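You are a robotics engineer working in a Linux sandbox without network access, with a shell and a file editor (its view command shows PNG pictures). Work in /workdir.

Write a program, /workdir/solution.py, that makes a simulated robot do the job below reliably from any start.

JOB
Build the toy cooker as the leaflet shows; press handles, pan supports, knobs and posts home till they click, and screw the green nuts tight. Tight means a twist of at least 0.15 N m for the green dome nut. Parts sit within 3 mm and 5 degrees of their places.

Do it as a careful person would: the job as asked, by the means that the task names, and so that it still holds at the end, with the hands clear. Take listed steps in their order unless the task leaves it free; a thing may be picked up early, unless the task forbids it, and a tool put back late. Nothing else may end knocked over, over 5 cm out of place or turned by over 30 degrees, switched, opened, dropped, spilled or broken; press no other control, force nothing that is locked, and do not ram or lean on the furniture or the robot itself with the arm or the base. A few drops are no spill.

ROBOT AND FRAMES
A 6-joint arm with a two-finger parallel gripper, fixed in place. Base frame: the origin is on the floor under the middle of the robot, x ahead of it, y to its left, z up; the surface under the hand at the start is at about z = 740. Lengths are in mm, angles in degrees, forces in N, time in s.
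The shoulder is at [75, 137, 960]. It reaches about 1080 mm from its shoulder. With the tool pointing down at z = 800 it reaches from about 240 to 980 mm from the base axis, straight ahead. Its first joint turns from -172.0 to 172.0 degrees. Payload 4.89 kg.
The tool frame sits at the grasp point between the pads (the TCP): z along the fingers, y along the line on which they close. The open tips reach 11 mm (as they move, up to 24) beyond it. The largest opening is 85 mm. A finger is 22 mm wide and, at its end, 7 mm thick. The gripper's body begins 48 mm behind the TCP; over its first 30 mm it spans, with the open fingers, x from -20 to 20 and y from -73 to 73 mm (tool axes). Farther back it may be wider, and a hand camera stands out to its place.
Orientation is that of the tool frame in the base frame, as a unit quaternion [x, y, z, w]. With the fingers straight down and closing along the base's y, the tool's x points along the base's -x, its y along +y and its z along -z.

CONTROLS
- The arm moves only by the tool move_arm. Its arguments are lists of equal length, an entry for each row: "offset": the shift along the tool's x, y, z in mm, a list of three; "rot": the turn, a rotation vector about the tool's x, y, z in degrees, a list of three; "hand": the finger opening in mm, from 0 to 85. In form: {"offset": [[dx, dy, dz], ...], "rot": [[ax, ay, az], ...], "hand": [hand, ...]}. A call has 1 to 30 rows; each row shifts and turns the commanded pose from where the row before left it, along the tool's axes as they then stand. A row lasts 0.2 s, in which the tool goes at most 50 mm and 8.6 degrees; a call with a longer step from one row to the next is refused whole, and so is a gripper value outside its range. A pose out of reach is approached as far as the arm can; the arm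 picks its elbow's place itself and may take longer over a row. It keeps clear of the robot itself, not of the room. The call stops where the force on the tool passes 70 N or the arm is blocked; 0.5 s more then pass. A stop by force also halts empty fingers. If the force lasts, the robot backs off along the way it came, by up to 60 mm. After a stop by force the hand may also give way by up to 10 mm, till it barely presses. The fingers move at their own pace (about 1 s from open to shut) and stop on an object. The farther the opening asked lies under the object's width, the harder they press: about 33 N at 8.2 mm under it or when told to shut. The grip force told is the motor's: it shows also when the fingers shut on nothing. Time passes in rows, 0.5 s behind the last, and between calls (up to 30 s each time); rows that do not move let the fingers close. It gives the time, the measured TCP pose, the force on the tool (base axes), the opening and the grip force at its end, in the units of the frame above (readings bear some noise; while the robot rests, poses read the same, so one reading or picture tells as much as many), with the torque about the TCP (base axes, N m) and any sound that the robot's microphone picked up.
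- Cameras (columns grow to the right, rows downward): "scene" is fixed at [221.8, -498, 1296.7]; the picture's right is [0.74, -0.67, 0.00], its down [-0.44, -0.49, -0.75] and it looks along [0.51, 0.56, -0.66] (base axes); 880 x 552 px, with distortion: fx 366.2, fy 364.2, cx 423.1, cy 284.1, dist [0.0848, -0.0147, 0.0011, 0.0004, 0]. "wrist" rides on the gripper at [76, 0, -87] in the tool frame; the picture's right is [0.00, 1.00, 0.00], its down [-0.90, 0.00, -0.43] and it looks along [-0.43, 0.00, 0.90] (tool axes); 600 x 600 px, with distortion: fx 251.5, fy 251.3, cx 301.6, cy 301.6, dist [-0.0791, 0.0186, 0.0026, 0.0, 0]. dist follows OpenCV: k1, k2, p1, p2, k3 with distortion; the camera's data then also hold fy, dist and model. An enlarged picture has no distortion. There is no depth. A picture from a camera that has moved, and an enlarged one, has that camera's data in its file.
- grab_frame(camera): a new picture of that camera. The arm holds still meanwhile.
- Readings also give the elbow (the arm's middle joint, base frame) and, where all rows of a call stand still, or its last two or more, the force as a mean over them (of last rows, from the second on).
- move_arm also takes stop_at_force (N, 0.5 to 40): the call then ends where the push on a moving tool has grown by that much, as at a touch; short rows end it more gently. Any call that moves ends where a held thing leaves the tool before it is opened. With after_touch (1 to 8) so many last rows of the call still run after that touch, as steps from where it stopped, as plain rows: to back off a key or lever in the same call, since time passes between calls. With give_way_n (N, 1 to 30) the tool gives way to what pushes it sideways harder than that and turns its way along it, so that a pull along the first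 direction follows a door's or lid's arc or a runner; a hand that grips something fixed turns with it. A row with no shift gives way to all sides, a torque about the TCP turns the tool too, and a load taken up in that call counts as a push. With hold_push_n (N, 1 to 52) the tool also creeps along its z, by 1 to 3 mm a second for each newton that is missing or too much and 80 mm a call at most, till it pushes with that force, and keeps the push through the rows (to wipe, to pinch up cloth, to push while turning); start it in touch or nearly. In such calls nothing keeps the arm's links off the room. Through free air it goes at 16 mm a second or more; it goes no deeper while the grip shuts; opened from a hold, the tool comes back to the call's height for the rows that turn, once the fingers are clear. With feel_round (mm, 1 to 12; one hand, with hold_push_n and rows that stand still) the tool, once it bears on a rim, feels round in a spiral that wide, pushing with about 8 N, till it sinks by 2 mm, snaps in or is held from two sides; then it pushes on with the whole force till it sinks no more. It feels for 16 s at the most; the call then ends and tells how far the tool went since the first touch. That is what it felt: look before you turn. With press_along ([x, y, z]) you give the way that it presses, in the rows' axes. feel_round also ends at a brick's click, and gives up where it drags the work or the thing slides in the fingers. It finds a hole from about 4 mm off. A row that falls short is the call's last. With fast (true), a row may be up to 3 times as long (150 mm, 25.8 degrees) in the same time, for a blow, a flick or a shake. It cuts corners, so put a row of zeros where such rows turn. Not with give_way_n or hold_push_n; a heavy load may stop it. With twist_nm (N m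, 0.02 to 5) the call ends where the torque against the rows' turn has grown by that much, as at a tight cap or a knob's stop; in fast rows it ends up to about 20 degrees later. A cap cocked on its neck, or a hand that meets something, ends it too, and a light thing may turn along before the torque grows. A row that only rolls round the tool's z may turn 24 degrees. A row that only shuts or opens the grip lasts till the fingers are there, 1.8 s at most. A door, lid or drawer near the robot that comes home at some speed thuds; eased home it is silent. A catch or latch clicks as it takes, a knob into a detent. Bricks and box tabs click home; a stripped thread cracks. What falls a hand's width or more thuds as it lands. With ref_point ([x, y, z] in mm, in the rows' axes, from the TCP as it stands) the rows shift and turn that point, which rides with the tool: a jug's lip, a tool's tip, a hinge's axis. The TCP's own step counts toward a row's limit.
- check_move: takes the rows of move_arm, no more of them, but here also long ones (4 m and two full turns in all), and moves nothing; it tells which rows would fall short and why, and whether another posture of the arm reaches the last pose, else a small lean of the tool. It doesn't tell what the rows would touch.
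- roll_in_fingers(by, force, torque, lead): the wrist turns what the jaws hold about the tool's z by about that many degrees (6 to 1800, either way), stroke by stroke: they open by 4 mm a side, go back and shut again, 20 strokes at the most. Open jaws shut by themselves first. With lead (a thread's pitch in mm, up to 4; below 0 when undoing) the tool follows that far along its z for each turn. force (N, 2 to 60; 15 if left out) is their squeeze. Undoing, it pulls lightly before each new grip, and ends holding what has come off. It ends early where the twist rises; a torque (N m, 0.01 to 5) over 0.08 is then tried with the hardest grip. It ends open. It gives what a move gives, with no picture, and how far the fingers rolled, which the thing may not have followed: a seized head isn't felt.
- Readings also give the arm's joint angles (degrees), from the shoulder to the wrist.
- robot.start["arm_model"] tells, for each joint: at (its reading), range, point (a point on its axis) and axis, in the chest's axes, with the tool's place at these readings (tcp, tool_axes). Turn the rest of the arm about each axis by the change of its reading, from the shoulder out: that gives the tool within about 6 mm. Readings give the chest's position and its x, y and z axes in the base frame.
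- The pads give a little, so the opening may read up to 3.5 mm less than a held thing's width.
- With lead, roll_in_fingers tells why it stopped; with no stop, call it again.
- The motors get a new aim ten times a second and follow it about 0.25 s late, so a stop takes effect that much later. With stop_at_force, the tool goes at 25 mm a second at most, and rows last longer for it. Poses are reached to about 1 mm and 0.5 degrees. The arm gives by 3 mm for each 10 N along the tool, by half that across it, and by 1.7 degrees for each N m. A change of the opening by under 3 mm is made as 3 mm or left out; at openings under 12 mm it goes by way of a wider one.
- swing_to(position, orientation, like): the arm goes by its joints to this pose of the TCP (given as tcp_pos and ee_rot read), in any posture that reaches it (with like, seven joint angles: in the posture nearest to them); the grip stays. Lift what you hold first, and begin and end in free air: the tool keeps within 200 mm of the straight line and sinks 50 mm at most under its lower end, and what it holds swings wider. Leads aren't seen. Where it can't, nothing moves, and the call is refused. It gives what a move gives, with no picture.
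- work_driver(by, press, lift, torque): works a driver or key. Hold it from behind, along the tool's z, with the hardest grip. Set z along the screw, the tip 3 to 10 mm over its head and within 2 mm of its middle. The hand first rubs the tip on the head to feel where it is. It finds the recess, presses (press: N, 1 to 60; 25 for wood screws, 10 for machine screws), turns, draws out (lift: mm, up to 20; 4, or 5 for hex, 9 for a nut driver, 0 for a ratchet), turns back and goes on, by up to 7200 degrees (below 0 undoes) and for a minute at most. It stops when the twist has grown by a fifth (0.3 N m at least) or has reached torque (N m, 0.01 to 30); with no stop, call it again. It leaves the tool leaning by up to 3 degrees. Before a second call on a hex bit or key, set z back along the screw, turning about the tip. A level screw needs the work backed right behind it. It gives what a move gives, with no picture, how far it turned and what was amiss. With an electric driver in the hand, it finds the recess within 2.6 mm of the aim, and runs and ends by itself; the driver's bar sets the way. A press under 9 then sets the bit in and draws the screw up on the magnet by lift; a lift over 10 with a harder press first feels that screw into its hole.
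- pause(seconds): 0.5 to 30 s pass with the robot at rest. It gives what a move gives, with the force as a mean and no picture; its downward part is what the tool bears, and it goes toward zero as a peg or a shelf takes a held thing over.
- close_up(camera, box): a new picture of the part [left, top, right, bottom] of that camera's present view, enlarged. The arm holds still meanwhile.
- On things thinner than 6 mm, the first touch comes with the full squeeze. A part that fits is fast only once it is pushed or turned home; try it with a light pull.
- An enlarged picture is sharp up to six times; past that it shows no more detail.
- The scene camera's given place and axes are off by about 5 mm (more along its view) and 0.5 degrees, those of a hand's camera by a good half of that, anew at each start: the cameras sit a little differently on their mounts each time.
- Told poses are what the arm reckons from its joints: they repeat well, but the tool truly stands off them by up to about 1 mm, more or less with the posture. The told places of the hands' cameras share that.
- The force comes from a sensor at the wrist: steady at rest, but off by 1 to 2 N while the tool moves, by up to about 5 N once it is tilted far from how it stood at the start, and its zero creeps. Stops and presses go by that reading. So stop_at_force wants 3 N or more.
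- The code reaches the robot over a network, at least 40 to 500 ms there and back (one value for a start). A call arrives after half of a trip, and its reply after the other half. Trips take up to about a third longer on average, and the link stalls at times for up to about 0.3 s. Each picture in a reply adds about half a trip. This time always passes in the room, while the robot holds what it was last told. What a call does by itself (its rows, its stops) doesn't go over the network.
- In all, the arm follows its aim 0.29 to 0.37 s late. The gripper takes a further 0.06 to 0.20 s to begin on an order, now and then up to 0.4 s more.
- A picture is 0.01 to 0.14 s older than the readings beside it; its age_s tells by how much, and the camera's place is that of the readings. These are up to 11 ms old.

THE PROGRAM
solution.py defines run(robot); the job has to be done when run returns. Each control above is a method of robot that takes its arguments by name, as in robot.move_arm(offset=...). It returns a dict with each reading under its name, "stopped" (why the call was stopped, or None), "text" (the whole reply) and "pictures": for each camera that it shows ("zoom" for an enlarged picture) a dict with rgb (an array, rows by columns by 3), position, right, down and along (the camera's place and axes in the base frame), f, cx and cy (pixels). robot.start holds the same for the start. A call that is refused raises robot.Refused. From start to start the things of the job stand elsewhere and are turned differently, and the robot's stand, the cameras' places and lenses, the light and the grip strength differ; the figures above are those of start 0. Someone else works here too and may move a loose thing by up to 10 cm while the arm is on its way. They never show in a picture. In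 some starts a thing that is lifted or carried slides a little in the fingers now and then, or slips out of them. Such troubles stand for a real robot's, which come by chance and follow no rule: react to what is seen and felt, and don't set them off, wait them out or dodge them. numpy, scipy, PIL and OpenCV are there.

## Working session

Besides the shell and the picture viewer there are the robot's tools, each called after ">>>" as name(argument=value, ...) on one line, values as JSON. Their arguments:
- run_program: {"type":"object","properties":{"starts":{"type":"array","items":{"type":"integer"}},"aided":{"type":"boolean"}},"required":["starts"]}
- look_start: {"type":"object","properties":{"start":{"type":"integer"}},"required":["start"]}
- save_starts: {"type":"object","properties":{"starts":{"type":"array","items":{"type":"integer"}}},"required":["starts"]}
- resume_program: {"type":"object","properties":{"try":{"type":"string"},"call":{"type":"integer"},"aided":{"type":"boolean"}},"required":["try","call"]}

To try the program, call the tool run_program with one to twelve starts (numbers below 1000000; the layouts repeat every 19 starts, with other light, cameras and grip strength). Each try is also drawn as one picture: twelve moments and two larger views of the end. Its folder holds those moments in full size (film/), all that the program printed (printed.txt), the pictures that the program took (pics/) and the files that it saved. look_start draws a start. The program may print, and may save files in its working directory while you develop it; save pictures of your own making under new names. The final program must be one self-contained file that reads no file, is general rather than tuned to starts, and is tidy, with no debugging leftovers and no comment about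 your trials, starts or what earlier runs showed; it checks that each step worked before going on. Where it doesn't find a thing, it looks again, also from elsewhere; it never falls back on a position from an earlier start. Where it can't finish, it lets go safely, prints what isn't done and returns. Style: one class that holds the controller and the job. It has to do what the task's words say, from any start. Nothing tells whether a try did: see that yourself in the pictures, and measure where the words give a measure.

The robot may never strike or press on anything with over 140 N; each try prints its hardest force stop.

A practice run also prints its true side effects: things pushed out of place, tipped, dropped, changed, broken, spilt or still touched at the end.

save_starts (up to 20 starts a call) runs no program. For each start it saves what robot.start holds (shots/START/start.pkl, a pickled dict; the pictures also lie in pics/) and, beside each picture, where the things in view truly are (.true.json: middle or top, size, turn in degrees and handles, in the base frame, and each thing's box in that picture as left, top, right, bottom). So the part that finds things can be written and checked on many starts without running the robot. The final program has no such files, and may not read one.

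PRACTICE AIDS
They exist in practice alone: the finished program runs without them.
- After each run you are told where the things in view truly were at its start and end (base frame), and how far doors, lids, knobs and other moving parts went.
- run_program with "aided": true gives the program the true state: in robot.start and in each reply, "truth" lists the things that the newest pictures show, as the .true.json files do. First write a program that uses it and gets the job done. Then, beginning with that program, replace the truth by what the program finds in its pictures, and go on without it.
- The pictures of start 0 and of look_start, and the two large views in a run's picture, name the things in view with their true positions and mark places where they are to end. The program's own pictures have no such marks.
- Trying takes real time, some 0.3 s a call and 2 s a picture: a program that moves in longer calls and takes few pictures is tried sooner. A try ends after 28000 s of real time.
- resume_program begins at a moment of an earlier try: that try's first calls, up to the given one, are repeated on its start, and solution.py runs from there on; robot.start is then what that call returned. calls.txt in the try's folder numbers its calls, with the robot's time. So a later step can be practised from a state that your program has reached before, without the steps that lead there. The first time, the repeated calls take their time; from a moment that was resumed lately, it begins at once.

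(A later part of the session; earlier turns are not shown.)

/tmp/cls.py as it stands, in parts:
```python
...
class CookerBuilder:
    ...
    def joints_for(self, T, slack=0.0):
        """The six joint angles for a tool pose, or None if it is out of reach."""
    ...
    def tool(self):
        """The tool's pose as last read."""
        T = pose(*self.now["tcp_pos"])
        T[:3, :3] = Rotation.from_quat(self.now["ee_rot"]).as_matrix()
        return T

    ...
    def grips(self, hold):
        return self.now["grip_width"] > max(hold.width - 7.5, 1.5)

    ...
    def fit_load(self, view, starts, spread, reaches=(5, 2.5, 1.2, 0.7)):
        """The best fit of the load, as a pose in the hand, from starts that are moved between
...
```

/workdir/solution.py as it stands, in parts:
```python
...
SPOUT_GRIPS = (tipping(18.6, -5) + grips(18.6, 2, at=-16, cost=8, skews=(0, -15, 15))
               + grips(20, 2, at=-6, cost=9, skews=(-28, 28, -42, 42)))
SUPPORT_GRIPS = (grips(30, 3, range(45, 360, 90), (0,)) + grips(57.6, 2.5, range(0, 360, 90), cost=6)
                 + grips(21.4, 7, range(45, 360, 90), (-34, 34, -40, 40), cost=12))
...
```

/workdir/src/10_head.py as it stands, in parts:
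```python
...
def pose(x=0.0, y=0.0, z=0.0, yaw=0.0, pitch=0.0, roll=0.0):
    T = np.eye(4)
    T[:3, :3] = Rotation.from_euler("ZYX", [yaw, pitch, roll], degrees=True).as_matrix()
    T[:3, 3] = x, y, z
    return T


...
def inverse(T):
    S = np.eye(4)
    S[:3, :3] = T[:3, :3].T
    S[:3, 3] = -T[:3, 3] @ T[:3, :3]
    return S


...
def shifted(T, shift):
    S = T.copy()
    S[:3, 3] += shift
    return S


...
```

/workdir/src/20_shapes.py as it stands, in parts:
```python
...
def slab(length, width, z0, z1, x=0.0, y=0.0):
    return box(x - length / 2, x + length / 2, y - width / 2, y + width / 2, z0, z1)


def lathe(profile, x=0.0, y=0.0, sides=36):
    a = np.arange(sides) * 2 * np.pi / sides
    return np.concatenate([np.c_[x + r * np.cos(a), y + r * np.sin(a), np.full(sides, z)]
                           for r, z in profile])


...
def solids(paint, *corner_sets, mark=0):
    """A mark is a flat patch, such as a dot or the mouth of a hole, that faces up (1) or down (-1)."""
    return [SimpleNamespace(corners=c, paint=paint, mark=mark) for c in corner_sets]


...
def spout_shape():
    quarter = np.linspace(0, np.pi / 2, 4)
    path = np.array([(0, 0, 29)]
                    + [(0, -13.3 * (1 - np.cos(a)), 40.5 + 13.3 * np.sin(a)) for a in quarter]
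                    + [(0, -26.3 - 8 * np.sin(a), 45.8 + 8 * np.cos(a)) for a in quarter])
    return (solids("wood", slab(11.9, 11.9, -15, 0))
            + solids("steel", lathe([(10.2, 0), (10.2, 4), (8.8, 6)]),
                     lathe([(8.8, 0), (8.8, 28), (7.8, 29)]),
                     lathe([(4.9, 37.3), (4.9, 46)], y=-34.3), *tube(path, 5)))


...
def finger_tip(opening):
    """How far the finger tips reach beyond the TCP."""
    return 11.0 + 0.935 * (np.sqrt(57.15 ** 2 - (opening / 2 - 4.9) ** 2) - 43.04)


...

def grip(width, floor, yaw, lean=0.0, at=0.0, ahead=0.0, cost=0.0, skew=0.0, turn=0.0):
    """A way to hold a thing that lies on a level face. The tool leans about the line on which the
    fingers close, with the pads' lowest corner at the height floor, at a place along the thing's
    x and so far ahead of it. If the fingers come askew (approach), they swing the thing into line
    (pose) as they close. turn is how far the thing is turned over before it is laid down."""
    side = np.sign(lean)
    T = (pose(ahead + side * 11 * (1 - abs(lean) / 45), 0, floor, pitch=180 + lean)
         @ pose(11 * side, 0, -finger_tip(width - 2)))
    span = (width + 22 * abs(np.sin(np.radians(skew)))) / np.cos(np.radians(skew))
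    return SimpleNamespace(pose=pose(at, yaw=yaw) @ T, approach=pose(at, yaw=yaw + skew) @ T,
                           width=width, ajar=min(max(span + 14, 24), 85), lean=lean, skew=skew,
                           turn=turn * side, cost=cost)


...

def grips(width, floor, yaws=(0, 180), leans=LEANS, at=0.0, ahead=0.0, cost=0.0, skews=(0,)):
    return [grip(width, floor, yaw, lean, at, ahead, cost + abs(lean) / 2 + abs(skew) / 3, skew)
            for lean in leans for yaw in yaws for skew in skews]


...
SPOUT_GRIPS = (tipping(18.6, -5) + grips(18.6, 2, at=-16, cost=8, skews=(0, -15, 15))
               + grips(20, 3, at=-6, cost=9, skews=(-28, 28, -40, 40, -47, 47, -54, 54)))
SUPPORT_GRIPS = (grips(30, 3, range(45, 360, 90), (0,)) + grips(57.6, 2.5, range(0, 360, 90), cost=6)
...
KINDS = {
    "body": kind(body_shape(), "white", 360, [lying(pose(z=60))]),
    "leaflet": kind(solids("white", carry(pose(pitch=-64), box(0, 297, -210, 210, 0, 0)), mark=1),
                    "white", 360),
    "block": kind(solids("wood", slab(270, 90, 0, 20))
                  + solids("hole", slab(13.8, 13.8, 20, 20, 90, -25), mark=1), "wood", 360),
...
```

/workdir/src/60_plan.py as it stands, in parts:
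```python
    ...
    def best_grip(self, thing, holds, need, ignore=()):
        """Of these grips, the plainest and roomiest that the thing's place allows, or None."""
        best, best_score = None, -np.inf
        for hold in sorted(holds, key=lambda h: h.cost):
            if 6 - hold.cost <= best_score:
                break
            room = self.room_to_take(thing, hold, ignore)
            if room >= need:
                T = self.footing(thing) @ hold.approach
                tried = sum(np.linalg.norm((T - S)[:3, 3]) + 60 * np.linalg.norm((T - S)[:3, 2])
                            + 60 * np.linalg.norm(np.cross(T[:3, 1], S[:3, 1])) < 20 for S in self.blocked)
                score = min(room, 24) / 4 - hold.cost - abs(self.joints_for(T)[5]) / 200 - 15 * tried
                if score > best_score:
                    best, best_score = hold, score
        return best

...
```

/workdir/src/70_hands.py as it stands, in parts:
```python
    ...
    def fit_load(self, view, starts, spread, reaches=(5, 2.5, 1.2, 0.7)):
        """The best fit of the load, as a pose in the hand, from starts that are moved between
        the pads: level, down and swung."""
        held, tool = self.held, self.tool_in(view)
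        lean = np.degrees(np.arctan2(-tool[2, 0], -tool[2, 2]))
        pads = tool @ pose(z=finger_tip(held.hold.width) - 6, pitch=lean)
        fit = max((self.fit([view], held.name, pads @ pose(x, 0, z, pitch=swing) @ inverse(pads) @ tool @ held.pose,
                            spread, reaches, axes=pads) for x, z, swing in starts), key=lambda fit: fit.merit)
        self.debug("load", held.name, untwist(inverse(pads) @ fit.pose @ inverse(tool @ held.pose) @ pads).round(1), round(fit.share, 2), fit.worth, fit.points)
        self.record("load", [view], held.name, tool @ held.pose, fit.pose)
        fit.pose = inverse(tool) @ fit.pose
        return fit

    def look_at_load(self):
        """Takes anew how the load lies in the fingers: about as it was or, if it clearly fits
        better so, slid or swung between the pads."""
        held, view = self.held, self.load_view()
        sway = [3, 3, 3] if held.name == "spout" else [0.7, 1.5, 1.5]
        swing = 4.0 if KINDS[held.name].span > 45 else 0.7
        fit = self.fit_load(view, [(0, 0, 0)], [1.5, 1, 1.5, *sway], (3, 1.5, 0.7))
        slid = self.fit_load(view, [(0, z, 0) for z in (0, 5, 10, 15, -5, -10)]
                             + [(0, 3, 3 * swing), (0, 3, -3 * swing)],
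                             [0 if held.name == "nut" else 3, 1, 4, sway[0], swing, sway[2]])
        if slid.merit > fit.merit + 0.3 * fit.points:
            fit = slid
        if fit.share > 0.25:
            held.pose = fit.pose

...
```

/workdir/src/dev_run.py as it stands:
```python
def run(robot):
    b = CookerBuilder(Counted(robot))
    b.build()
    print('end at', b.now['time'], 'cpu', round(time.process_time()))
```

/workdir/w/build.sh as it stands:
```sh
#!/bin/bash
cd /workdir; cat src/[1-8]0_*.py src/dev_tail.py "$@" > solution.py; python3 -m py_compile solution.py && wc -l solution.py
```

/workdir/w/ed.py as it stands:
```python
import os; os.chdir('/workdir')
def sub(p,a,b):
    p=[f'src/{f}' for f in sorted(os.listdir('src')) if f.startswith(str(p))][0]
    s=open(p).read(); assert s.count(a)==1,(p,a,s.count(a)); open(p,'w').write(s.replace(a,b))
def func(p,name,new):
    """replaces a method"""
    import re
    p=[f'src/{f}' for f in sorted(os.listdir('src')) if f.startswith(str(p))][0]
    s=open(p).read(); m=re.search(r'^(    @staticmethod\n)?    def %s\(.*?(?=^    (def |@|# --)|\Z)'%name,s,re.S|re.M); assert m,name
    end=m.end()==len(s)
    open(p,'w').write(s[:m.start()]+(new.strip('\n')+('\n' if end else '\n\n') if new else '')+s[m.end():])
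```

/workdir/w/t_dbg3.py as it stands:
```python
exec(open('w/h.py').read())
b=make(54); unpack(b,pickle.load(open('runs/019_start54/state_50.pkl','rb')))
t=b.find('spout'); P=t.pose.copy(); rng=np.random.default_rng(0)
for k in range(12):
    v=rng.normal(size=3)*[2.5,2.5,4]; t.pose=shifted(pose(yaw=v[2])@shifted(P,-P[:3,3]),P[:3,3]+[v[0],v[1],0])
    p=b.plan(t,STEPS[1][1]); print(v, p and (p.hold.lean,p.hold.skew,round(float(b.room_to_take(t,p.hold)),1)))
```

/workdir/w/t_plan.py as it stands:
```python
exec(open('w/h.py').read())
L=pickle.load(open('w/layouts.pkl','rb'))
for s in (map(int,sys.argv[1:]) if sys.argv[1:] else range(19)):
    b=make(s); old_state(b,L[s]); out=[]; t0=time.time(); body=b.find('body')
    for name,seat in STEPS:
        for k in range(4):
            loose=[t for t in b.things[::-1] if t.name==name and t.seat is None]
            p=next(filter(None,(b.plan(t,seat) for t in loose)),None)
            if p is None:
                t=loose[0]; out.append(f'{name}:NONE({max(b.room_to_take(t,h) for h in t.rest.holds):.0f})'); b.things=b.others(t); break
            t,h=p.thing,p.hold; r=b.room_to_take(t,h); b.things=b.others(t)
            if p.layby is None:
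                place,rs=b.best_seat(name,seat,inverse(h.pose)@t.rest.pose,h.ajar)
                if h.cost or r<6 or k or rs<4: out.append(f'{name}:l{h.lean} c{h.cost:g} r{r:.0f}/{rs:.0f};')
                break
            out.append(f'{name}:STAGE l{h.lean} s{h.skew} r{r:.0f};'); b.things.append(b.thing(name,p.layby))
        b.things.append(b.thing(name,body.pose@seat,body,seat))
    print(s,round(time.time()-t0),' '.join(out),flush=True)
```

```bash
cd /workdir && python3 - <<'E'
exec(open('/workdir/w/ed.py').read())
sub(20,'''                    + [(0, -13.3 * (1 - np.cos(a)), 40.5 + 13.3 * np.sin(a)) for a in quarter]
                    + [(0, -26.3 - 8 * np.sin(a), 45.8 + 8 * np.cos(a)) for a in quarter])
    return (solids("wood", slab(11.9, 11.9, -15, 0))
            + solids("steel", lathe([(10.2, 0), (10.2, 4), (8.8, 6)]),
                     lathe([(8.8, 0), (8.8, 28), (7.8, 29)]),''','''                    + [(0, -13 * (1 - np.cos(a)), 41 + 13 * np.sin(a)) for a in quarter]
                    + [(0, -26.3 - 8 * np.sin(a), 46 + 8 * np.cos(a)) for a in quarter])
    return (solids("wood", slab(11.8, 11.8, -15, 0))
            + solids("steel", lathe([(10.8, 0), (10.8, 4), (9.3, 6)]),
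                     lathe([(9.3, 0), (9.3, 29), (8.3, 30)]),''')
sub(20,'cost=0.0, skew=0.0, turn=0.0):','cost=0.0, skew=0.0, turn=0.0, tilt=0.0):')
sub(20,'''    (pose) as they close. turn is how far the thing is turned over before it is laid down."""
    side = np.sign(lean)
    T = (pose(ahead + side * 11 * (1 - abs(lean) / 45), 0, floor, pitch=180 + lean)
         @ pose(11 * side, 0, -finger_tip(width - 2)))''','''    (pose) as they close. turn is how far the thing is turned over before it is laid down. A thing
    that is round about its x also lets the tool tilt about that."""
    side = np.sign(lean)
    T = (pose(z=width / 2, roll=tilt)
         @ pose(ahead + side * 11 * (1 - abs(lean) / 45), 0, floor - width / 2, pitch=180 + lean)
         @ pose(11 * side, 0, -finger_tip(width - 2)))''')
sub(20,'''cost=0.0, skews=(0,)):
    return [grip(width, floor, yaw, lean, at, ahead, cost + abs(lean) / 2 + abs(skew) / 3, skew)
            for lean in leans for yaw in yaws for skew in skews]''','''cost=0.0, skews=(0,), tilts=(0,)):
    return [grip(width, floor, yaw, lean, at, ahead, cost + abs(lean) / 2 + abs(skew) / 3, skew, tilt=tilt)
            for lean, yaw, skew, tilt in itertools.product(leans, yaws, skews, tilts)]''')
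sub(20,'''grips(20, 3, at=-6, cost=9, skews=(-28, 28, -40, 40, -47, 47, -54, 54)))''','''grips(20, 2, at=-6, cost=9, skews=(-28, 28, -42, 42))
               + grips(20, 5.5, at=-10, cost=11, skews=(-12, 12, -24, 24, -36, 36), tilts=(-12, 12)))''')
sub(70,'''        """The best fit of the load, as a pose in the hand, from starts that are moved between
        the pads: level, down and swung."""''','''        """The best fit of the load, as a pose in the hand, from starts that are moved between
        the pads: level, along the fingers and swung."""''')
sub(70,'''        fit = max((self.fit([view], held.name, pads @ pose(x, 0, z, pitch=swing) @ inverse(pads) @ tool @ held.pose,
                            spread, reaches, axes=pads) for x, z, swing in starts), key=lambda fit: fit.merit)''','''        starts = [shifted(pads @ pose(x, pitch=swing) @ inverse(pads) @ tool @ held.pose, z * tool[:3, 2])
                  for x, z, swing in starts]
        fit = max((self.fit([view], held.name, T, spread, reaches, axes=pads) for T in starts),
                  key=lambda fit: fit.merit)''')
sub(70,'''        sway = [3, 3, 3] if held.name == "spout" else [0.7, 1.5, 1.5]
        swing = 4.0 if KINDS[held.name].span > 45 else 0.7
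        fit = self.fit_load(view, [(0, 0, 0)], [1.5, 1, 1.5, *sway], (3, 1.5, 0.7))
        slid = self.fit_load(view, [(0, z, 0) for z in (0, 5, 10, 15, -5, -10)]
                             + [(0, 3, 3 * swing), (0, 3, -3 * swing)],
                             [0 if held.name == "nut" else 3, 1, 4, sway[0], swing, sway[2]])''','''        across, roll, pitch, yaw = (0.7, 3, 3, 3) if held.name == "spout" else (1.5, 0.7, 1.5, 1.5)
        swing = 4.0 if KINDS[held.name].span > 45 else 0.7
        fit = self.fit_load(view, [(0, 0, 0)], [across, 1, 1.5, roll, pitch, yaw], (3, 1.5, 0.7))
        slid = self.fit_load(view, [(0, z, 0) for z in (0, 5, 10, 15, -5, -10)]
                             + [(0, 3, 3 * swing), (0, 3, -3 * swing)],
                             [0 if held.name == "nut" else 2 * across, 1, 4, roll, swing, yaw])''')
E
sed -i 's/p.hold.lean,p.hold.skew,/p.hold.lean,p.hold.skew,p.hold.cost,round(np.degrees(p.hold.pose[2,1])),p.hold.ajar,/' w/t_dbg3.py; time python3 w/t_dbg3.py
```

```text
[ 0.31 -0.33  2.56] (-28, 12, 29.0, 12, np.float64(39.123056254041074), 7.3)
[ 0.26 -1.34  1.45] (-28, 12, 29.0, 12, np.float64(39.123056254041074), 6.8)
[ 3.26  2.37 -2.81] (28, 24, 33.0, -12, np.float64(45.68775664690873), 11.5)
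[-3.16 -1.56  0.17] (-28, 12, 29.0, 12, np.float64(39.123056254041074), 5.1)
[-5.81 -0.55 -4.98] (28, 24, 33.0, -12, np.float64(45.68775664690873), 12.2)
[-1.83 -1.36 -1.27] (28, 24, 33.0, -12, np.float64(45.68775664690873), 15.2)
[ 1.03  2.61 -0.51] (28, 24, 33.0, -12, np.float64(45.68775664690873), 13.3)
[ 3.42 -1.66  1.41] (-28, 12, 29.0, 12, np.float64(39.123056254041074), 6.2)
[ 2.26  0.24 -2.97] (28, 24, 33.0, -12, np.float64(45.68775664690873), 11.6)
[-2.3  -1.14  0.88] (-28, 12, 29.0, 12, np.float64(39.123056254041074), 5.9)
[-2.52 -0.52 -0.64] (28, 24, 33.0, -12, np.float64(45.68775664690873), 14.2)
[1.35 0.54 1.42] (-28, 12, 29.0, 12, np.float64(39.123056254041074), 5.3)
real	0m1.819s
user	0m1.996s
sys	0m0.028s
```

```bash
cd /workdir && python3 - <<'E'
exec(open('/workdir/w/ed.py').read())
sub(60,'if 6 - hold.cost <= best_score:','if 13 - hold.cost <= best_score:')
sub(60,'''                score = min(room, 24) / 4 - hold.cost - abs(self.joints_for(T)[5]) / 200 - 15 * tried''','''                score = (min(room, 24) / 4 + 0.7 * min(room, 10) - hold.cost
                         - abs(self.joints_for(T)[5]) / 200 - 20 * tried)''')
E
python3 w/t_dbg3.py | cut -c1-80;  (python3 w/t_plan.py 0 1 2 3 4 5 6 7 8 9 > /tmp/q1.txt & python3 w/t_plan.py 10 11 12 13 14 15 16 17 18 > /tmp/q2.txt; wait); diff <(cat /tmp/p1.txt /tmp/p2.txt | cut -d' ' -f1,3-) <(cat /tmp/q1.txt /tmp/q2.txt| cut -d' ' -f1,3-) | grep '^>' | cut -c1-260; w/build.sh src/dev_run.py
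```

```text
[ 0.31 -0.33  2.56] (-28, 12, 29.0, 12, np.float64(39.123056254041074), 7.3)
[ 0.26 -1.34  1.45] (-28, 12, 29.0, 12, np.float64(39.123056254041074), 6.8)
[ 3.26  2.37 -2.81] (28, 24, 33.0, -12, np.float64(45.68775664690873), 11.5)
[-3.16 -1.56  0.17] (28, 24, 33.0, -12, np.float64(45.68775664690873), 13.8)
[-5.81 -0.55 -4.98] (28, 24, 33.0, -12, np.float64(45.68775664690873), 12.2)
[-1.83 -1.36 -1.27] (28, 24, 33.0, -12, np.float64(45.68775664690873), 15.2)
[ 1.03  2.61 -0.51] (28, 24, 33.0, -12, np.float64(45.68775664690873), 13.3)
[ 3.42 -1.66  1.41] (28, 24, 33.0, -12, np.float64(45.68775664690873), 15.4)
[ 2.26  0.24 -2.97] (28, 24, 33.0, -12, np.float64(45.68775664690873), 11.6)
[-2.3  -1.14  0.88] (28, 24, 33.0, -12, np.float64(45.68775664690873), 14.4)
[-2.52 -0.52 -0.64] (28, 24, 33.0, -12, np.float64(45.68775664690873), 14.2)
[1.35 0.54 1.42] (28, 24, 33.0, -12, np.float64(45.68775664690873), 15.4)
> 1 spout:STAGE l0 s0 r32; spout:l45 c0 r32/6; support:STAGE l-12 s0 r34; support:l0 c0 r39/18; knob:STAGE l-12 s0 r30; knob:l0 c0 r58/18;
> 6 spout:STAGE l0 s0 r35; spout:l45 c0 r17/6;
> 8 sink:STAGE l-12 s0 r90; sink:l0 c0 r66/32; spout:STAGE l-21 s-12 r19; spout:l45 c0 r37/6; blue handle:STAGE l-28 s0 r47; blue handle:l0 c0 r48/9; nut:STAGE l-28 s0 r52; nut:l0 c0 r41/17;
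> 14 spout:STAGE l-12 s0 r34; spout:l-36 c2 r32/5;
> 16 spout:STAGE l28 s12 r15; spout:l45 c0 r31/6; blue handle:STAGE l-21 s0 r53; blue handle:l0 c0 r52/9; nut:STAGE l-12 s0 r56; nut:l0 c0 r54/17;
> 18 spout:STAGE l-12 s-12 r27; spout:l-36 c2 r24/5; ring:STAGE l-12 s0 r23; ring:l0 c0 r46/15; nut:STAGE l-12 s0 r62; nut:l0 c0 r54/17;
1837 solution.py
```

>>> run_program(starts=[73,65,75,61,62,70,57,63,66,68,69,71])

```text
start 73: the program ran to its end; ended at 1310 s after 479 calls; force stops 2, the hardest at 70 N; side effects: none; picture: runs/020_start73/film.png
truly, at the start (base frame, mm): toy cooker body middle [753.0, 16.0, 779.0], turned 12.0 degrees; toy sink middle [887.0, 336.0, 756.0], turned -113.0 degrees; toy spout middle [1058.0, -238.0, 748.0], turned -117.0 degrees; toy hob ring middle [621.0, 446.0, 745.0], turned -161.0 degrees; toy hob ring middle [716.0, 294.0, 745.0], turned 6.0 degrees; tiled back panel middle [813.0, -184.0, 788.0], turned -5.0 degrees; blue top rail middle [712.0, 209.0, 745.0], turned -173.0 degrees; red tap handle middle [887.0, -335.0, 749.0], turned 37.0 degrees; blue tap handle middle [940.0, 427.0, 749.0], turned 37.0 degrees; toy pan support middle [815.0, -352.0, 746.0], turned 92.0 degrees; toy cooker knob middle [571.0, 348.0, 749.0], turned -80.0 degrees; grooved post middle [809.0, -234.0, 807.0], turned -95.0 degrees; green dome nut middle [847.0, -541.0, 752.0], turned -119.0 degrees; toy pan support middle [689.0, -362.0, 746.0], turned 176.0 degrees; toy cooker knob middle [625.0, 324.0, 749.0], turned 129.0 degrees; grooved post middle [719.0, -227.0, 807.0], turned -95.0 degrees
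truly, at the end (base frame, mm): toy cooker body middle [751.0, 16.0, 779.0], turned 12.0 degrees; toy sink middle [676.0, -36.0, 798.0], turned -168.0 degrees; toy spout middle [667.0, 8.0, 822.0], turned 12.0 degrees; toy hob ring middle [781.0, 35.0, 805.0], turned 166.0 degrees; toy hob ring middle [854.0, 49.0, 805.0], turned -42.0 degrees; tiled back panel middle [734.0, 92.0, 844.0], turned 12.0 degrees; blue top rail middle [735.0, 91.0, 895.0], turned -168.0 degrees; red tap handle middle [621.0, 14.0, 809.0], turned 13.0 degrees; blue tap handle middle [705.0, 32.0, 809.0], turned 74.0 degrees; toy pan support middle [855.0, 50.0, 817.0], turned 102.0 degrees; toy cooker knob middle [870.0, -22.0, 809.0], turned -127.0 degrees; grooved post middle [606.0, 65.0, 846.0], turned 12.0 degrees; green dome nut middle [864.0, 120.0, 913.0], turned -90.0 degrees; toy pan support middle [781.0, 34.0, 817.0], turned -168.0 degrees; toy cooker knob middle [797.0, -38.0, 809.0], turned 95.0 degrees; grooved post middle [864.0, 120.0, 846.0], turned 12.0 degrees
end at 1309.8 cpu 45

start 65: the program ran to its end; ended at 1393 s after 521 calls; force stops 0; side effects: none; picture: runs/020_start65/film.png
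truly, at the start (base frame, mm): toy cooker body middle [774.0, -155.0, 779.0], turned -8.0 degrees; toy sink middle [886.0, 412.0, 756.0], turned -88.0 degrees; toy spout middle [930.0, -457.0, 748.0], turned -13.0 degrees; toy hob ring middle [865.0, 231.0, 745.0], turned 45.0 degrees; toy hob ring middle [672.0, 405.0, 745.0], turned 96.0 degrees; tiled back panel middle [776.0, -314.0, 788.0], turned 1.0 degrees; blue top rail middle [725.0, 112.0, 745.0], turned -8.0 degrees; red tap handle middle [591.0, -376.0, 749.0], turned 110.0 degrees; blue tap handle middle [1049.0, 295.0, 749.0], turned -105.0 degrees; toy pan support middle [673.0, -614.0, 746.0], turned -174.0 degrees; toy cooker knob middle [666.0, 12.0, 749.0], turned -153.0 degrees; grooved post middle [777.0, -364.0, 807.0], turned -89.0 degrees; green dome nut middle [910.0, -577.0, 752.0], turned -82.0 degrees; toy pan support middle [778.0, -523.0, 746.0], turned -3.0 degrees; toy cooker knob middle [701.0, 233.0, 749.0], turned -8.0 degrees; grooved post middle [687.0, -365.0, 807.0], turned -89.0 degrees
truly, at the end (base frame, mm): toy cooker body middle [774.0, -155.0, 779.0], turned -8.0 degrees; toy sink middle [685.0, -178.0, 798.0], turned 172.0 degrees; toy spout middle [692.0, -133.0, 822.0], turned -8.0 degrees; toy hob ring middle [882.0, -158.0, 805.0], turned 22.0 degrees; toy hob ring middle [809.0, -148.0, 805.0], turned 43.0 degrees; tiled back panel middle [785.0, -78.0, 844.0], turned -8.0 degrees; blue top rail middle [784.0, -78.0, 895.0], turned -8.0 degrees; red tap handle middle [651.0, -112.0, 809.0], turned 54.0 degrees; blue tap handle middle [736.0, -124.0, 809.0], turned -68.0 degrees; toy pan support middle [883.0, -158.0, 817.0], turned 172.0 degrees; toy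 cooker knob middle [872.0, -232.0, 809.0], turned -129.0 degrees; grooved post middle [654.0, -59.0, 846.0], turned -8.0 degrees; green dome nut middle [654.0, -59.0, 913.0], turned -89.0 degrees; toy pan support middle [808.0, -148.0, 817.0], turned -8.0 degrees; toy cooker knob middle [798.0, -221.0, 809.0], turned -69.0 degrees; grooved post middle [916.0, -96.0, 846.0], turned -8.0 degrees
Setback at the blue handle: the blue handle is not where it was
end at 1392.8 cpu 53

start 75: the program ran to its end; ended at 1539 s after 535 calls; force stops 0; side effects: none; picture: runs/020_start75/film.png
truly, at the start (base frame, mm): toy cooker body middle [666.0, -103.0, 779.0], turned -91.0 degrees; toy sink middle [794.0, 216.0, 756.0], turned 174.0 degrees; toy spout middle [908.0, -523.0, 748.0], turned 168.0 degrees; toy hob ring middle [568.0, 226.0, 745.0], turned -102.0 degrees; toy hob ring middle [991.0, 162.0, 745.0], turned 162.0 degrees; tiled back panel middle [714.0, -304.0, 788.0], turned 0.0 degrees; blue top rail middle [694.0, 110.0, 745.0], turned -7.0 degrees; red tap handle middle [869.0, -118.0, 749.0], turned -137.0 degrees; blue tap handle middle [914.0, 281.0, 749.0], turned 32.0 degrees; toy pan support middle [804.0, -472.0, 746.0], turned 84.0 degrees; toy cooker knob middle [706.0, 209.0, 749.0], turned 131.0 degrees; grooved post middle [714.0, -354.0, 807.0], turned -90.0 degrees; green dome nut middle [756.0, -656.0, 752.0], turned 56.0 degrees; toy pan support middle [624.0, -514.0, 746.0], turned -180.0 degrees; toy cooker knob middle [699.0, 279.0, 749.0], turned -97.0 degrees; grooved post middle [624.0, -354.0, 807.0], turned -90.0 degrees
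truly, at the end (base frame, mm): toy cooker body middle [666.0, -103.0, 779.0], turned -91.0 degrees; toy sink middle [631.0, -18.0, 798.0], turned 89.0 degrees; toy spout middle [676.0, -19.0, 822.0], turned -90.0 degrees; toy hob ring middle [676.0, -212.0, 805.0], turned -162.0 degrees; toy hob ring middle [677.0, -137.0, 805.0], turned 131.0 degrees; tiled back panel middle [743.0, -104.0, 844.0], turned -91.0 degrees; blue top rail middle [743.0, -104.0, 895.0], turned -91.0 degrees; red tap handle middle [692.0, 25.0, 809.0], turned -78.0 degrees; blue tap handle middle [691.0, -61.0, 809.0], turned -29.0 degrees; toy pan support middle [676.0, -211.0, 817.0], turned 89.0 degrees; toy cooker knob middle [602.0, -210.0, 809.0], turned 17.0 degrees; grooved post middle [745.0, 28.0, 846.0], turned -91.0 degrees; green dome nut middle [745.0, 28.0, 913.0], turned 88.0 degrees; toy pan support middle [677.0, -136.0, 817.0], turned 179.0 degrees; toy cooker knob middle [603.0, -135.0, 809.0], turned -166.0 degrees; grooved post middle [742.0, -236.0, 846.0], turned -91.0 degrees
Setback at the knob: the knob did not come between the fingers as meant
end at 1538.7 cpu 54

start 61: the program ran to its end; ended at 1342 s after 490 calls; force stops 0; side effects: none; picture: runs/020_start61/film.png
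truly, at the start (base frame, mm): toy cooker body middle [707.0, 15.0, 779.0], turned -90.0 degrees; toy sink middle [755.0, 356.0, 756.0], turned 57.0 degrees; toy spout middle [872.0, -26.0, 748.0], turned -44.0 degrees; toy hob ring middle [660.0, 342.0, 745.0], turned -95.0 degrees; toy hob ring middle [916.0, 298.0, 745.0], turned -43.0 degrees; tiled back panel middle [742.0, -244.0, 788.0], turned -13.0 degrees; blue top rail middle [737.0, 205.0, 745.0], turned 1.0 degrees; red tap handle middle [524.0, -370.0, 749.0], turned -148.0 degrees; blue tap handle middle [754.0, 488.0, 749.0], turned -165.0 degrees; toy pan support middle [539.0, -276.0, 746.0], turned 174.0 degrees; toy cooker knob middle [558.0, 2.0, 749.0], turned 165.0 degrees; grooved post middle [731.0, -293.0, 807.0], turned -103.0 degrees; green dome nut middle [860.0, -105.0, 752.0], turned -116.0 degrees; toy pan support middle [622.0, -424.0, 746.0], turned 19.0 degrees; toy cooker knob middle [584.0, 371.0, 749.0], turned -129.0 degrees; grooved post middle [643.0, -273.0, 807.0], turned -103.0 degrees
truly, at the end (base frame, mm): toy cooker body middle [707.0, 15.0, 779.0], turned -90.0 degrees; toy sink middle [673.0, 101.0, 798.0], turned -91.0 degrees; toy spout middle [717.0, 100.0, 822.0], turned -90.0 degrees; toy hob ring middle [718.0, -18.0, 805.0], turned -126.0 degrees; toy hob ring middle [718.0, -93.0, 805.0], turned -103.0 degrees; tiled back panel middle [785.0, 15.0, 844.0], turned -90.0 degrees; blue top rail middle [784.0, 14.0, 895.0], turned -90.0 degrees; red tap handle middle [733.0, 143.0, 809.0], turned -59.0 degrees; blue tap handle middle [732.0, 57.0, 809.0], turned 119.0 degrees; toy pan support middle [718.0, -93.0, 817.0], turned 179.0 degrees; toy cooker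 knob middle [645.0, -18.0, 809.0], turned 149.0 degrees; grooved post middle [786.0, 146.0, 846.0], turned 89.0 degrees; green dome nut middle [786.0, 146.0, 913.0], turned -36.0 degrees; toy pan support middle [719.0, -18.0, 817.0], turned 0.0 degrees; toy cooker knob middle [644.0, -93.0, 809.0], turned -179.0 degrees; grooved post middle [784.0, -118.0, 846.0], turned -90.0 degrees
end at 1342.0 cpu 46

start 62: the program ran to its end; ended at 1418 s after 507 calls; force stops 0; side effects: none; picture: runs/020_start62/film.png
truly, at the start (base frame, mm): toy cooker body middle [666.0, -25.0, 779.0], turned 18.0 degrees; toy sink middle [775.0, 316.0, 756.0], turned -39.0 degrees; toy spout middle [604.0, -466.0, 748.0], turned -61.0 degrees; toy hob ring middle [663.0, 331.0, 745.0], turned 121.0 degrees; toy hob ring middle [671.0, 458.0, 745.0], turned -169.0 degrees; tiled back panel middle [652.0, -231.0, 788.0], turned 4.0 degrees; blue top rail middle [634.0, 205.0, 745.0], turned -1.0 degrees; red tap handle middle [715.0, -377.0, 749.0], turned 18.0 degrees; blue tap handle middle [568.0, 331.0, 749.0], turned -158.0 degrees; toy pan support middle [755.0, -519.0, 746.0], turned 142.0 degrees; toy cooker knob middle [865.0, 452.0, 749.0], turned 22.0 degrees; grooved post middle [656.0, -281.0, 807.0], turned -86.0 degrees; green dome nut middle [694.0, -442.0, 752.0], turned 22.0 degrees; toy pan support middle [579.0, -362.0, 746.0], turned -2.0 degrees; toy cooker knob middle [530.0, 143.0, 749.0], turned 91.0 degrees; grooved post middle [566.0, -288.0, 807.0], turned -86.0 degrees
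truly, at the end (base frame, mm): toy cooker body middle [673.0, 0.0, 779.0], turned 27.0 degrees; toy sink middle [614.0, -70.0, 798.0], turned 27.0 degrees; toy spout middle [594.0, -48.0, 822.0], turned 24.0 degrees; toy hob ring middle [697.0, 26.0, 805.0], turned 102.0 degrees; toy hob ring middle [763.0, 60.0, 805.0], turned 161.0 degrees; tiled back panel middle [636.0, 70.0, 844.0], turned 27.0 degrees; blue top rail middle [637.0, 69.0, 895.0], turned 27.0 degrees; red tap handle middle [548.0, -36.0, 809.0], turned 89.0 degrees; blue tap handle middle [624.0, 3.0, 809.0], turned 85.0 degrees; toy pan support middle [763.0, 61.0, 817.0], turned -153.0 degrees; toy cooker knob middle [797.0, -5.0, 809.0], turned -4.0 degrees; grooved post middle [520.0, 9.0, 846.0], turned 27.0 degrees; green dome nut middle [754.0, 130.0, 913.0], turned 67.0 degrees; toy pan support middle [697.0, 26.0, 817.0], turned 27.0 degrees; toy cooker knob middle [731.0, -39.0, 809.0], turned -2.0 degrees; grooved post middle [754.0, 130.0, 846.0], turned 27.0 degrees
Setback at the support: the support did not come between the fingers as meant
Setback at the post: the post did not go into its seat
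Setback at the post: the post slipped out of the fingers
end at 1417.8 cpu 56

start 70: the program ran to its end; ended at 1473 s after 509 calls; force stops 0; side effects: none; picture: runs/020_start70/film.png
truly, at the start (base frame, mm): toy cooker body middle [560.0, -157.0, 779.0], turned 152.0 degrees; toy sink middle [670.0, 308.0, 756.0], turned -81.0 degrees; toy spout middle [741.0, -582.0, 748.0], turned 76.0 degrees; toy hob ring middle [707.0, 164.0, 745.0], turned 77.0 degrees; toy hob ring middle [886.0, 243.0, 745.0], turned 60.0 degrees; tiled back panel middle [605.0, -365.0, 788.0], turned 0.0 degrees; blue top rail middle [607.0, 71.0, 745.0], turned 1.0 degrees; red tap handle middle [568.0, -663.0, 749.0], turned 51.0 degrees; blue tap handle middle [588.0, 241.0, 749.0], turned 107.0 degrees; toy pan support middle [563.0, -545.0, 746.0], turned 47.0 degrees; toy cooker knob middle [638.0, 214.0, 749.0], turned 73.0 degrees; grooved post middle [605.0, -415.0, 807.0], turned -90.0 degrees; green dome nut middle [664.0, -489.0, 752.0], turned 47.0 degrees; toy pan support middle [852.0, -472.0, 746.0], turned -4.0 degrees; toy cooker knob middle [434.0, 223.0, 749.0], turned -63.0 degrees; grooved post middle [515.0, -415.0, 807.0], turned -90.0 degrees
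truly, at the end (base frame, mm): toy cooker body middle [559.0, -157.0, 779.0], turned 153.0 degrees; toy sink middle [651.0, -166.0, 798.0], turned 153.0 degrees; toy spout middle [631.0, -205.0, 822.0], turned 153.0 degrees; toy hob ring middle [458.0, -118.0, 805.0], turned 33.0 degrees; toy hob ring middle [524.0, -153.0, 805.0], turned 33.0 degrees; tiled back panel middle [523.0, -226.0, 844.0], turned -27.0 degrees; blue top rail middle [524.0, -226.0, 895.0], turned -27.0 degrees; red tap handle middle [662.0, -238.0, 809.0], turned 33.0 degrees; blue tap handle middle [585.0, -198.0, 809.0], turned 140.0 degrees; toy pan support middle [458.0, -118.0, 817.0], turned 63.0 degrees; toy cooker knob middle [492.0, -52.0, 809.0], turned 72.0 degrees; grooved post middle [641.0, -287.0, 846.0], turned -27.0 degrees; green dome nut middle [641.0, -287.0, 913.0], turned 37.0 degrees; toy pan support middle [525.0, -152.0, 817.0], turned -28.0 degrees; toy cooker knob middle [559.0, -87.0, 809.0], turned -58.0 degrees; grooved post middle [406.0, -166.0, 846.0], turned -27.0 degrees
Setback at the sink: the sink is not where it was
end at 1472.9 cpu 52

start 57: the program ran to its end; ended at 1343 s after 512 calls; force stops 0; side effects: none; picture: runs/020_start57/film.png
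truly, at the start (base frame, mm): toy cooker body middle [676.0, -77.0, 779.0], turned -170.0 degrees; toy sink middle [742.0, 265.0, 756.0], turned -180.0 degrees; toy spout middle [518.0, -406.0, 748.0], turned -18.0 degrees; toy hob ring middle [527.0, 235.0, 745.0], turned -129.0 degrees; toy hob ring middle [874.0, 402.0, 745.0], turned 128.0 degrees; tiled back panel middle [604.0, -285.0, 788.0], turned -8.0 degrees; blue top rail middle [713.0, 104.0, 745.0], turned 8.0 degrees; red tap handle middle [583.0, -537.0, 749.0], turned 152.0 degrees; blue tap handle middle [704.0, 177.0, 749.0], turned 171.0 degrees; toy pan support middle [674.0, -479.0, 746.0], turned -21.0 degrees; toy cooker knob middle [827.0, 324.0, 749.0], turned 18.0 degrees; grooved post middle [597.0, -334.0, 807.0], turned -98.0 degrees; green dome nut middle [608.0, -425.0, 752.0], turned -90.0 degrees; toy pan support middle [771.0, -544.0, 746.0], turned -129.0 degrees; toy cooker knob middle [529.0, 319.0, 749.0], turned -115.0 degrees; grooved post middle [508.0, -321.0, 807.0], turned -98.0 degrees
truly, at the end (base frame, mm): toy cooker body middle [676.0, -77.0, 779.0], turned -170.0 degrees; toy sink middle [754.0, -28.0, 798.0], turned -170.0 degrees; toy spout middle [761.0, -72.0, 822.0], turned -170.0 degrees; toy hob ring middle [645.0, -94.0, 805.0], turned -180.0 degrees; toy hob ring middle [572.0, -108.0, 805.0], turned 94.0 degrees; tiled back panel middle [689.0, -154.0, 844.0], turned 10.0 degrees; blue top rail middle [690.0, -153.0, 895.0], turned 10.0 degrees; red tap handle middle [806.0, -80.0, 809.0], turned 177.0 degrees; blue tap handle middle [721.0, -94.0, 809.0], turned -140.0 degrees; toy pan support middle [645.0, -95.0, 817.0], turned 10.0 degrees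; toy cooker knob middle [559.0, -35.0, 809.0], turned -32.0 degrees; grooved post middle [819.0, -131.0, 846.0], turned 11.0 degrees; green dome nut middle [559.0, -177.0, 913.0], turned -95.0 degrees; toy pan support middle [571.0, -108.0, 817.0], turned -80.0 degrees; toy cooker knob middle [632.0, -22.0, 809.0], turned -167.0 degrees; grooved post middle [559.0, -177.0, 846.0], turned 10.0 degrees
Setback at the blue handle: the blue handle is not where it was
end at 1342.5 cpu 47

start 63: the program ran to its end; ended at 1324 s after 505 calls; force stops 0; side effects: none; picture: runs/020_start63/film.png
truly, at the start (base frame, mm): toy cooker body middle [598.0, 53.0, 779.0], turned -91.0 degrees; toy sink middle [698.0, 341.0, 756.0], turned 176.0 degrees; toy spout middle [775.0, 26.0, 748.0], turned -51.0 degrees; toy hob ring middle [596.0, 361.0, 745.0], turned 110.0 degrees; toy hob ring middle [647.0, 481.0, 745.0], turned -64.0 degrees; tiled back panel middle [635.0, -159.0, 788.0], turned 0.0 degrees; blue top rail middle [581.0, 271.0, 745.0], turned 1.0 degrees; red tap handle middle [488.0, -306.0, 749.0], turned 94.0 degrees; blue tap handle middle [584.0, 561.0, 749.0], turned -148.0 degrees; toy pan support middle [754.0, -412.0, 746.0], turned 94.0 degrees; toy cooker knob middle [441.0, 351.0, 749.0], turned -95.0 degrees; grooved post middle [635.0, -209.0, 807.0], turned -90.0 degrees; green dome nut middle [531.0, -413.0, 752.0], turned -123.0 degrees; toy pan support middle [584.0, -318.0, 746.0], turned -154.0 degrees; toy cooker knob middle [494.0, 498.0, 749.0], turned 70.0 degrees; grooved post middle [545.0, -209.0, 807.0], turned -90.0 degrees
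truly, at the end (base frame, mm): toy cooker body middle [597.0, 54.0, 779.0], turned -91.0 degrees; toy sink middle [564.0, 140.0, 798.0], turned -91.0 degrees; toy spout middle [608.0, 138.0, 822.0], turned -89.0 degrees; toy hob ring middle [608.0, -54.0, 805.0], turned 36.0 degrees; toy hob ring middle [608.0, 20.0, 805.0], turned -110.0 degrees; tiled back panel middle [675.0, 53.0, 844.0], turned -91.0 degrees; blue top rail middle [675.0, 53.0, 895.0], turned -91.0 degrees; red tap handle middle [624.0, 181.0, 809.0], turned -179.0 degrees; blue tap handle middle [623.0, 95.0, 809.0], turned 136.0 degrees; toy pan support middle [608.0, -55.0, 817.0], turned 89.0 degrees; toy cooker knob middle [535.0, 22.0, 809.0], turned -148.0 degrees; grooved post middle [677.0, 184.0, 846.0], turned 89.0 degrees; green dome nut middle [673.0, -80.0, 913.0], turned -107.0 degrees; toy pan support middle [609.0, 20.0, 817.0], turned 179.0 degrees; toy cooker knob middle [534.0, -53.0, 809.0], turned 29.0 degrees; grooved post middle [673.0, -80.0, 846.0], turned -90.0 degrees
Setback at the spout: the spout slipped out of the fingers
end at 1324.1 cpu 52

start 66: the program ran to its end; ended at 1559 s after 532 calls; force stops 0; side effects: none; picture: runs/020_start66/film.png
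truly, at the start (base frame, mm): toy cooker body middle [765.0, 50.0, 779.0], turned -90.0 degrees; toy sink middle [803.0, 316.0, 756.0], turned 39.0 degrees; toy spout middle [590.0, -206.0, 748.0], turned -114.0 degrees; toy hob ring middle [636.0, 454.0, 745.0], turned 179.0 degrees; toy hob ring middle [929.0, 169.0, 745.0], turned 72.0 degrees; tiled back panel middle [774.0, -151.0, 788.0], turned 6.0 degrees; blue top rail middle [596.0, 154.0, 745.0], turned 101.0 degrees; red tap handle middle [710.0, -305.0, 749.0], turned 178.0 degrees; blue tap handle middle [719.0, 254.0, 749.0], turned -9.0 degrees; toy pan support middle [788.0, -378.0, 746.0], turned 176.0 degrees; toy cooker knob middle [887.0, 443.0, 749.0], turned 169.0 degrees; grooved post middle [779.0, -201.0, 807.0], turned -84.0 degrees; green dome nut middle [662.0, -282.0, 752.0], turned -47.0 degrees; toy pan support middle [950.0, -333.0, 746.0], turned -155.0 degrees; toy cooker knob middle [710.0, 405.0, 749.0], turned -80.0 degrees; grooved post middle [690.0, -210.0, 807.0], turned -84.0 degrees
truly, at the end (base frame, mm): toy cooker body middle [765.0, 50.0, 779.0], turned -90.0 degrees; toy sink middle [730.0, 134.0, 798.0], turned 90.0 degrees; toy spout middle [774.0, 135.0, 822.0], turned -89.0 degrees; toy hob ring middle [776.0, 16.0, 805.0], turned 134.0 degrees; toy hob ring middle [776.0, -58.0, 805.0], turned 12.0 degrees; tiled back panel middle [842.0, 50.0, 844.0], turned -90.0 degrees; blue top rail middle [842.0, 50.0, 895.0], turned 90.0 degrees; red tap handle middle [789.0, 178.0, 809.0], turned -109.0 degrees; blue tap handle middle [789.0, 92.0, 809.0], turned 31.0 degrees; toy pan support middle [777.0, 17.0, 817.0], turned -180.0 degrees; toy cooker knob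 middle [703.0, -58.0, 809.0], turned 137.0 degrees; grooved post middle [842.0, 182.0, 846.0], turned 90.0 degrees; green dome nut middle [842.0, 182.0, 913.0], turned -1.0 degrees; toy pan support middle [777.0, -58.0, 817.0], turned 90.0 degrees; toy cooker knob middle [703.0, 17.0, 809.0], turned -114.0 degrees; grooved post middle [843.0, -82.0, 846.0], turned -90.0 degrees
Setback at the spout: the spout did not go into its seat
Setback at the spout: the spout did not go into its seat
end at 1558.4 cpu 52

start 68: the program ran to its end; ended at 1360 s after 525 calls; force stops 0; side effects: none; picture: runs/020_start68/film.png
truly, at the start (base frame, mm): toy cooker body middle [715.0, -18.0, 779.0], turned -89.0 degrees; toy sink middle [709.0, 511.0, 756.0], turned -48.0 degrees; toy spout middle [685.0, -517.0, 748.0], turned 51.0 degrees; toy hob ring middle [556.0, 12.0, 745.0], turned -62.0 degrees; toy hob ring middle [682.0, 367.0, 745.0], turned -10.0 degrees; tiled back panel middle [664.0, -221.0, 788.0], turned -7.0 degrees; blue top rail middle [779.0, 216.0, 745.0], turned 10.0 degrees; red tap handle middle [767.0, -349.0, 749.0], turned -151.0 degrees; blue tap handle middle [553.0, 382.0, 749.0], turned -154.0 degrees; toy pan support middle [884.0, -137.0, 746.0], turned -1.0 degrees; toy cooker knob middle [791.0, 301.0, 749.0], turned 176.0 degrees; grooved post middle [657.0, -271.0, 807.0], turned -97.0 degrees; green dome nut middle [968.0, -323.0, 752.0], turned -84.0 degrees; toy pan support middle [884.0, -243.0, 746.0], turned -96.0 degrees; toy cooker knob middle [799.0, 406.0, 749.0], turned -40.0 degrees; grooved post middle [568.0, -259.0, 807.0], turned -97.0 degrees
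truly, at the end (base frame, mm): toy cooker body middle [715.0, -18.0, 779.0], turned -89.0 degrees; toy sink middle [679.0, 66.0, 798.0], turned -90.0 degrees; toy spout middle [724.0, 67.0, 822.0], turned -89.0 degrees; toy hob ring middle [727.0, -50.0, 805.0], turned -65.0 degrees; toy hob ring middle [728.0, -126.0, 805.0], turned -70.0 degrees; tiled back panel middle [793.0, -16.0, 844.0], turned -89.0 degrees; blue top rail middle [793.0, -16.0, 895.0], turned -90.0 degrees; red tap handle middle [739.0, 111.0, 809.0], turned 151.0 degrees; blue tap handle middle [740.0, 25.0, 809.0], turned 122.0 degrees; toy pan support middle [728.0, -50.0, 817.0], turned -89.0 degrees; toy cooker knob middle [654.0, -126.0, 809.0], turned 135.0 degrees; grooved post middle [792.0, 115.0, 846.0], turned -90.0 degrees; green dome nut middle [795.0, -149.0, 913.0], turned -75.0 degrees; toy pan support middle [728.0, -125.0, 817.0], turned -90.0 degrees; toy cooker knob middle [654.0, -51.0, 809.0], turned -60.0 degrees; grooved post middle [795.0, -149.0, 846.0], turned -90.0 degrees
Setback at the rail: the rail did not come between the fingers as meant
end at 1359.8 cpu 50

start 69: the program ran to its end; ended at 1267 s after 466 calls; force stops 0; side effects: none; picture: runs/020_start69/film.png
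truly, at the start (base frame, mm): toy cooker body middle [686.0, -45.0, 779.0], turned -85.0 degrees; toy sink middle [730.0, 251.0, 756.0], turned -96.0 degrees; toy spout middle [840.0, -302.0, 748.0], turned -70.0 degrees; toy hob ring middle [492.0, 304.0, 745.0], turned 154.0 degrees; toy hob ring middle [466.0, 65.0, 745.0], turned -23.0 degrees; tiled back panel middle [615.0, -260.0, 788.0], turned 0.0 degrees; blue top rail middle [600.0, 160.0, 745.0], turned 1.0 degrees; red tap handle middle [434.0, -333.0, 749.0], turned 60.0 degrees; blue tap handle middle [650.0, 454.0, 749.0], turned -152.0 degrees; toy pan support middle [657.0, -428.0, 746.0], turned -150.0 degrees; toy cooker knob middle [502.0, 221.0, 749.0], turned 178.0 degrees; grooved post middle [615.0, -310.0, 807.0], turned -90.0 degrees; green dome nut middle [469.0, -115.0, 752.0], turned -98.0 degrees; toy pan support middle [872.0, -460.0, 746.0], turned -27.0 degrees; toy cooker knob middle [542.0, -123.0, 749.0], turned 95.0 degrees; grooved post middle [525.0, -310.0, 807.0], turned -90.0 degrees
truly, at the end (base frame, mm): toy cooker body middle [686.0, -45.0, 779.0], turned -85.0 degrees; toy sink middle [642.0, 36.0, 798.0], turned 95.0 degrees; toy spout middle [688.0, 40.0, 822.0], turned -84.0 degrees; toy hob ring middle [701.0, -77.0, 805.0], turned 99.0 degrees; toy hob ring middle [707.0, -151.0, 805.0], turned -48.0 degrees; tiled back panel middle [764.0, -38.0, 844.0], turned -85.0 degrees; blue top rail middle [763.0, -37.0, 895.0], turned -85.0 degrees; red tap handle middle [699.0, 85.0, 809.0], turned 143.0 degrees; blue tap handle middle [707.0, -1.0, 809.0], turned 132.0 degrees; toy pan support middle [701.0, -77.0, 817.0], turned -175.0 degrees; toy cooker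 knob middle [627.0, -84.0, 809.0], turned 79.0 degrees; grooved post middle [751.0, 94.0, 846.0], turned -84.0 degrees; green dome nut middle [776.0, -169.0, 913.0], turned -111.0 degrees; toy pan support middle [708.0, -151.0, 817.0], turned 5.0 degrees; toy cooker knob middle [634.0, -158.0, 809.0], turned 73.0 degrees; grooved post middle [776.0, -169.0, 846.0], turned -85.0 degrees
end at 1266.5 cpu 44

start 71: the program ran to its end; ended at 1483 s after 536 calls; force stops 0; side effects: none; picture: runs/020_start71/film.png
truly, at the start (base frame, mm): toy cooker body middle [730.0, 60.0, 779.0], turned -87.0 degrees; toy sink middle [753.0, 354.0, 756.0], turned -4.0 degrees; toy spout middle [946.0, -306.0, 748.0], turned 78.0 degrees; toy hob ring middle [576.0, 541.0, 745.0], turned 173.0 degrees; toy hob ring middle [595.0, 345.0, 745.0], turned 35.0 degrees; tiled back panel middle [687.0, -147.0, 788.0], turned -5.0 degrees; blue top rail middle [688.0, 270.0, 745.0], turned 1.0 degrees; red tap handle middle [627.0, -267.0, 749.0], turned 44.0 degrees; blue tap handle middle [850.0, 378.0, 749.0], turned -169.0 degrees; toy pan support middle [699.0, -393.0, 746.0], turned -100.0 degrees; toy cooker knob middle [496.0, 249.0, 749.0], turned -109.0 degrees; grooved post middle [682.0, -197.0, 807.0], turned -95.0 degrees; green dome nut middle [708.0, -294.0, 752.0], turned -19.0 degrees; toy pan support middle [479.0, -175.0, 746.0], turned -156.0 degrees; toy cooker knob middle [496.0, 347.0, 749.0], turned -91.0 degrees; grooved post middle [593.0, -189.0, 807.0], turned -95.0 degrees
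truly, at the end (base frame, mm): toy cooker body middle [730.0, 60.0, 779.0], turned -87.0 degrees; toy sink middle [690.0, 144.0, 798.0], turned -87.0 degrees; toy spout middle [736.0, 145.0, 822.0], turned -85.0 degrees; toy hob ring middle [748.0, -47.0, 805.0], turned 101.0 degrees; toy hob ring middle [745.0, 28.0, 805.0], turned 79.0 degrees; tiled back panel middle [809.0, 65.0, 844.0], turned -87.0 degrees; blue top rail middle [808.0, 65.0, 895.0], turned -87.0 degrees; red tap handle middle [749.0, 189.0, 809.0], turned 122.0 degrees; blue tap handle middle [753.0, 103.0, 809.0], turned 124.0 degrees; toy pan support middle [744.0, 28.0, 817.0], turned -87.0 degrees; toy cooker knob middle [674.0, -51.0, 809.0], turned -139.0 degrees; grooved post middle [801.0, 196.0, 846.0], turned 93.0 degrees; green dome nut middle [815.0, -68.0, 913.0], turned -12.0 degrees; toy pan support middle [748.0, -47.0, 817.0], turned -177.0 degrees; toy cooker knob middle [670.0, 24.0, 809.0], turned -140.0 degrees; grooved post middle [815.0, -68.0, 846.0], turned -87.0 degrees
Setback at the ring: the ring is not where it was
Setback at the ring: the ring slipped out of the fingers
end at 1483.4 cpu 56
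```

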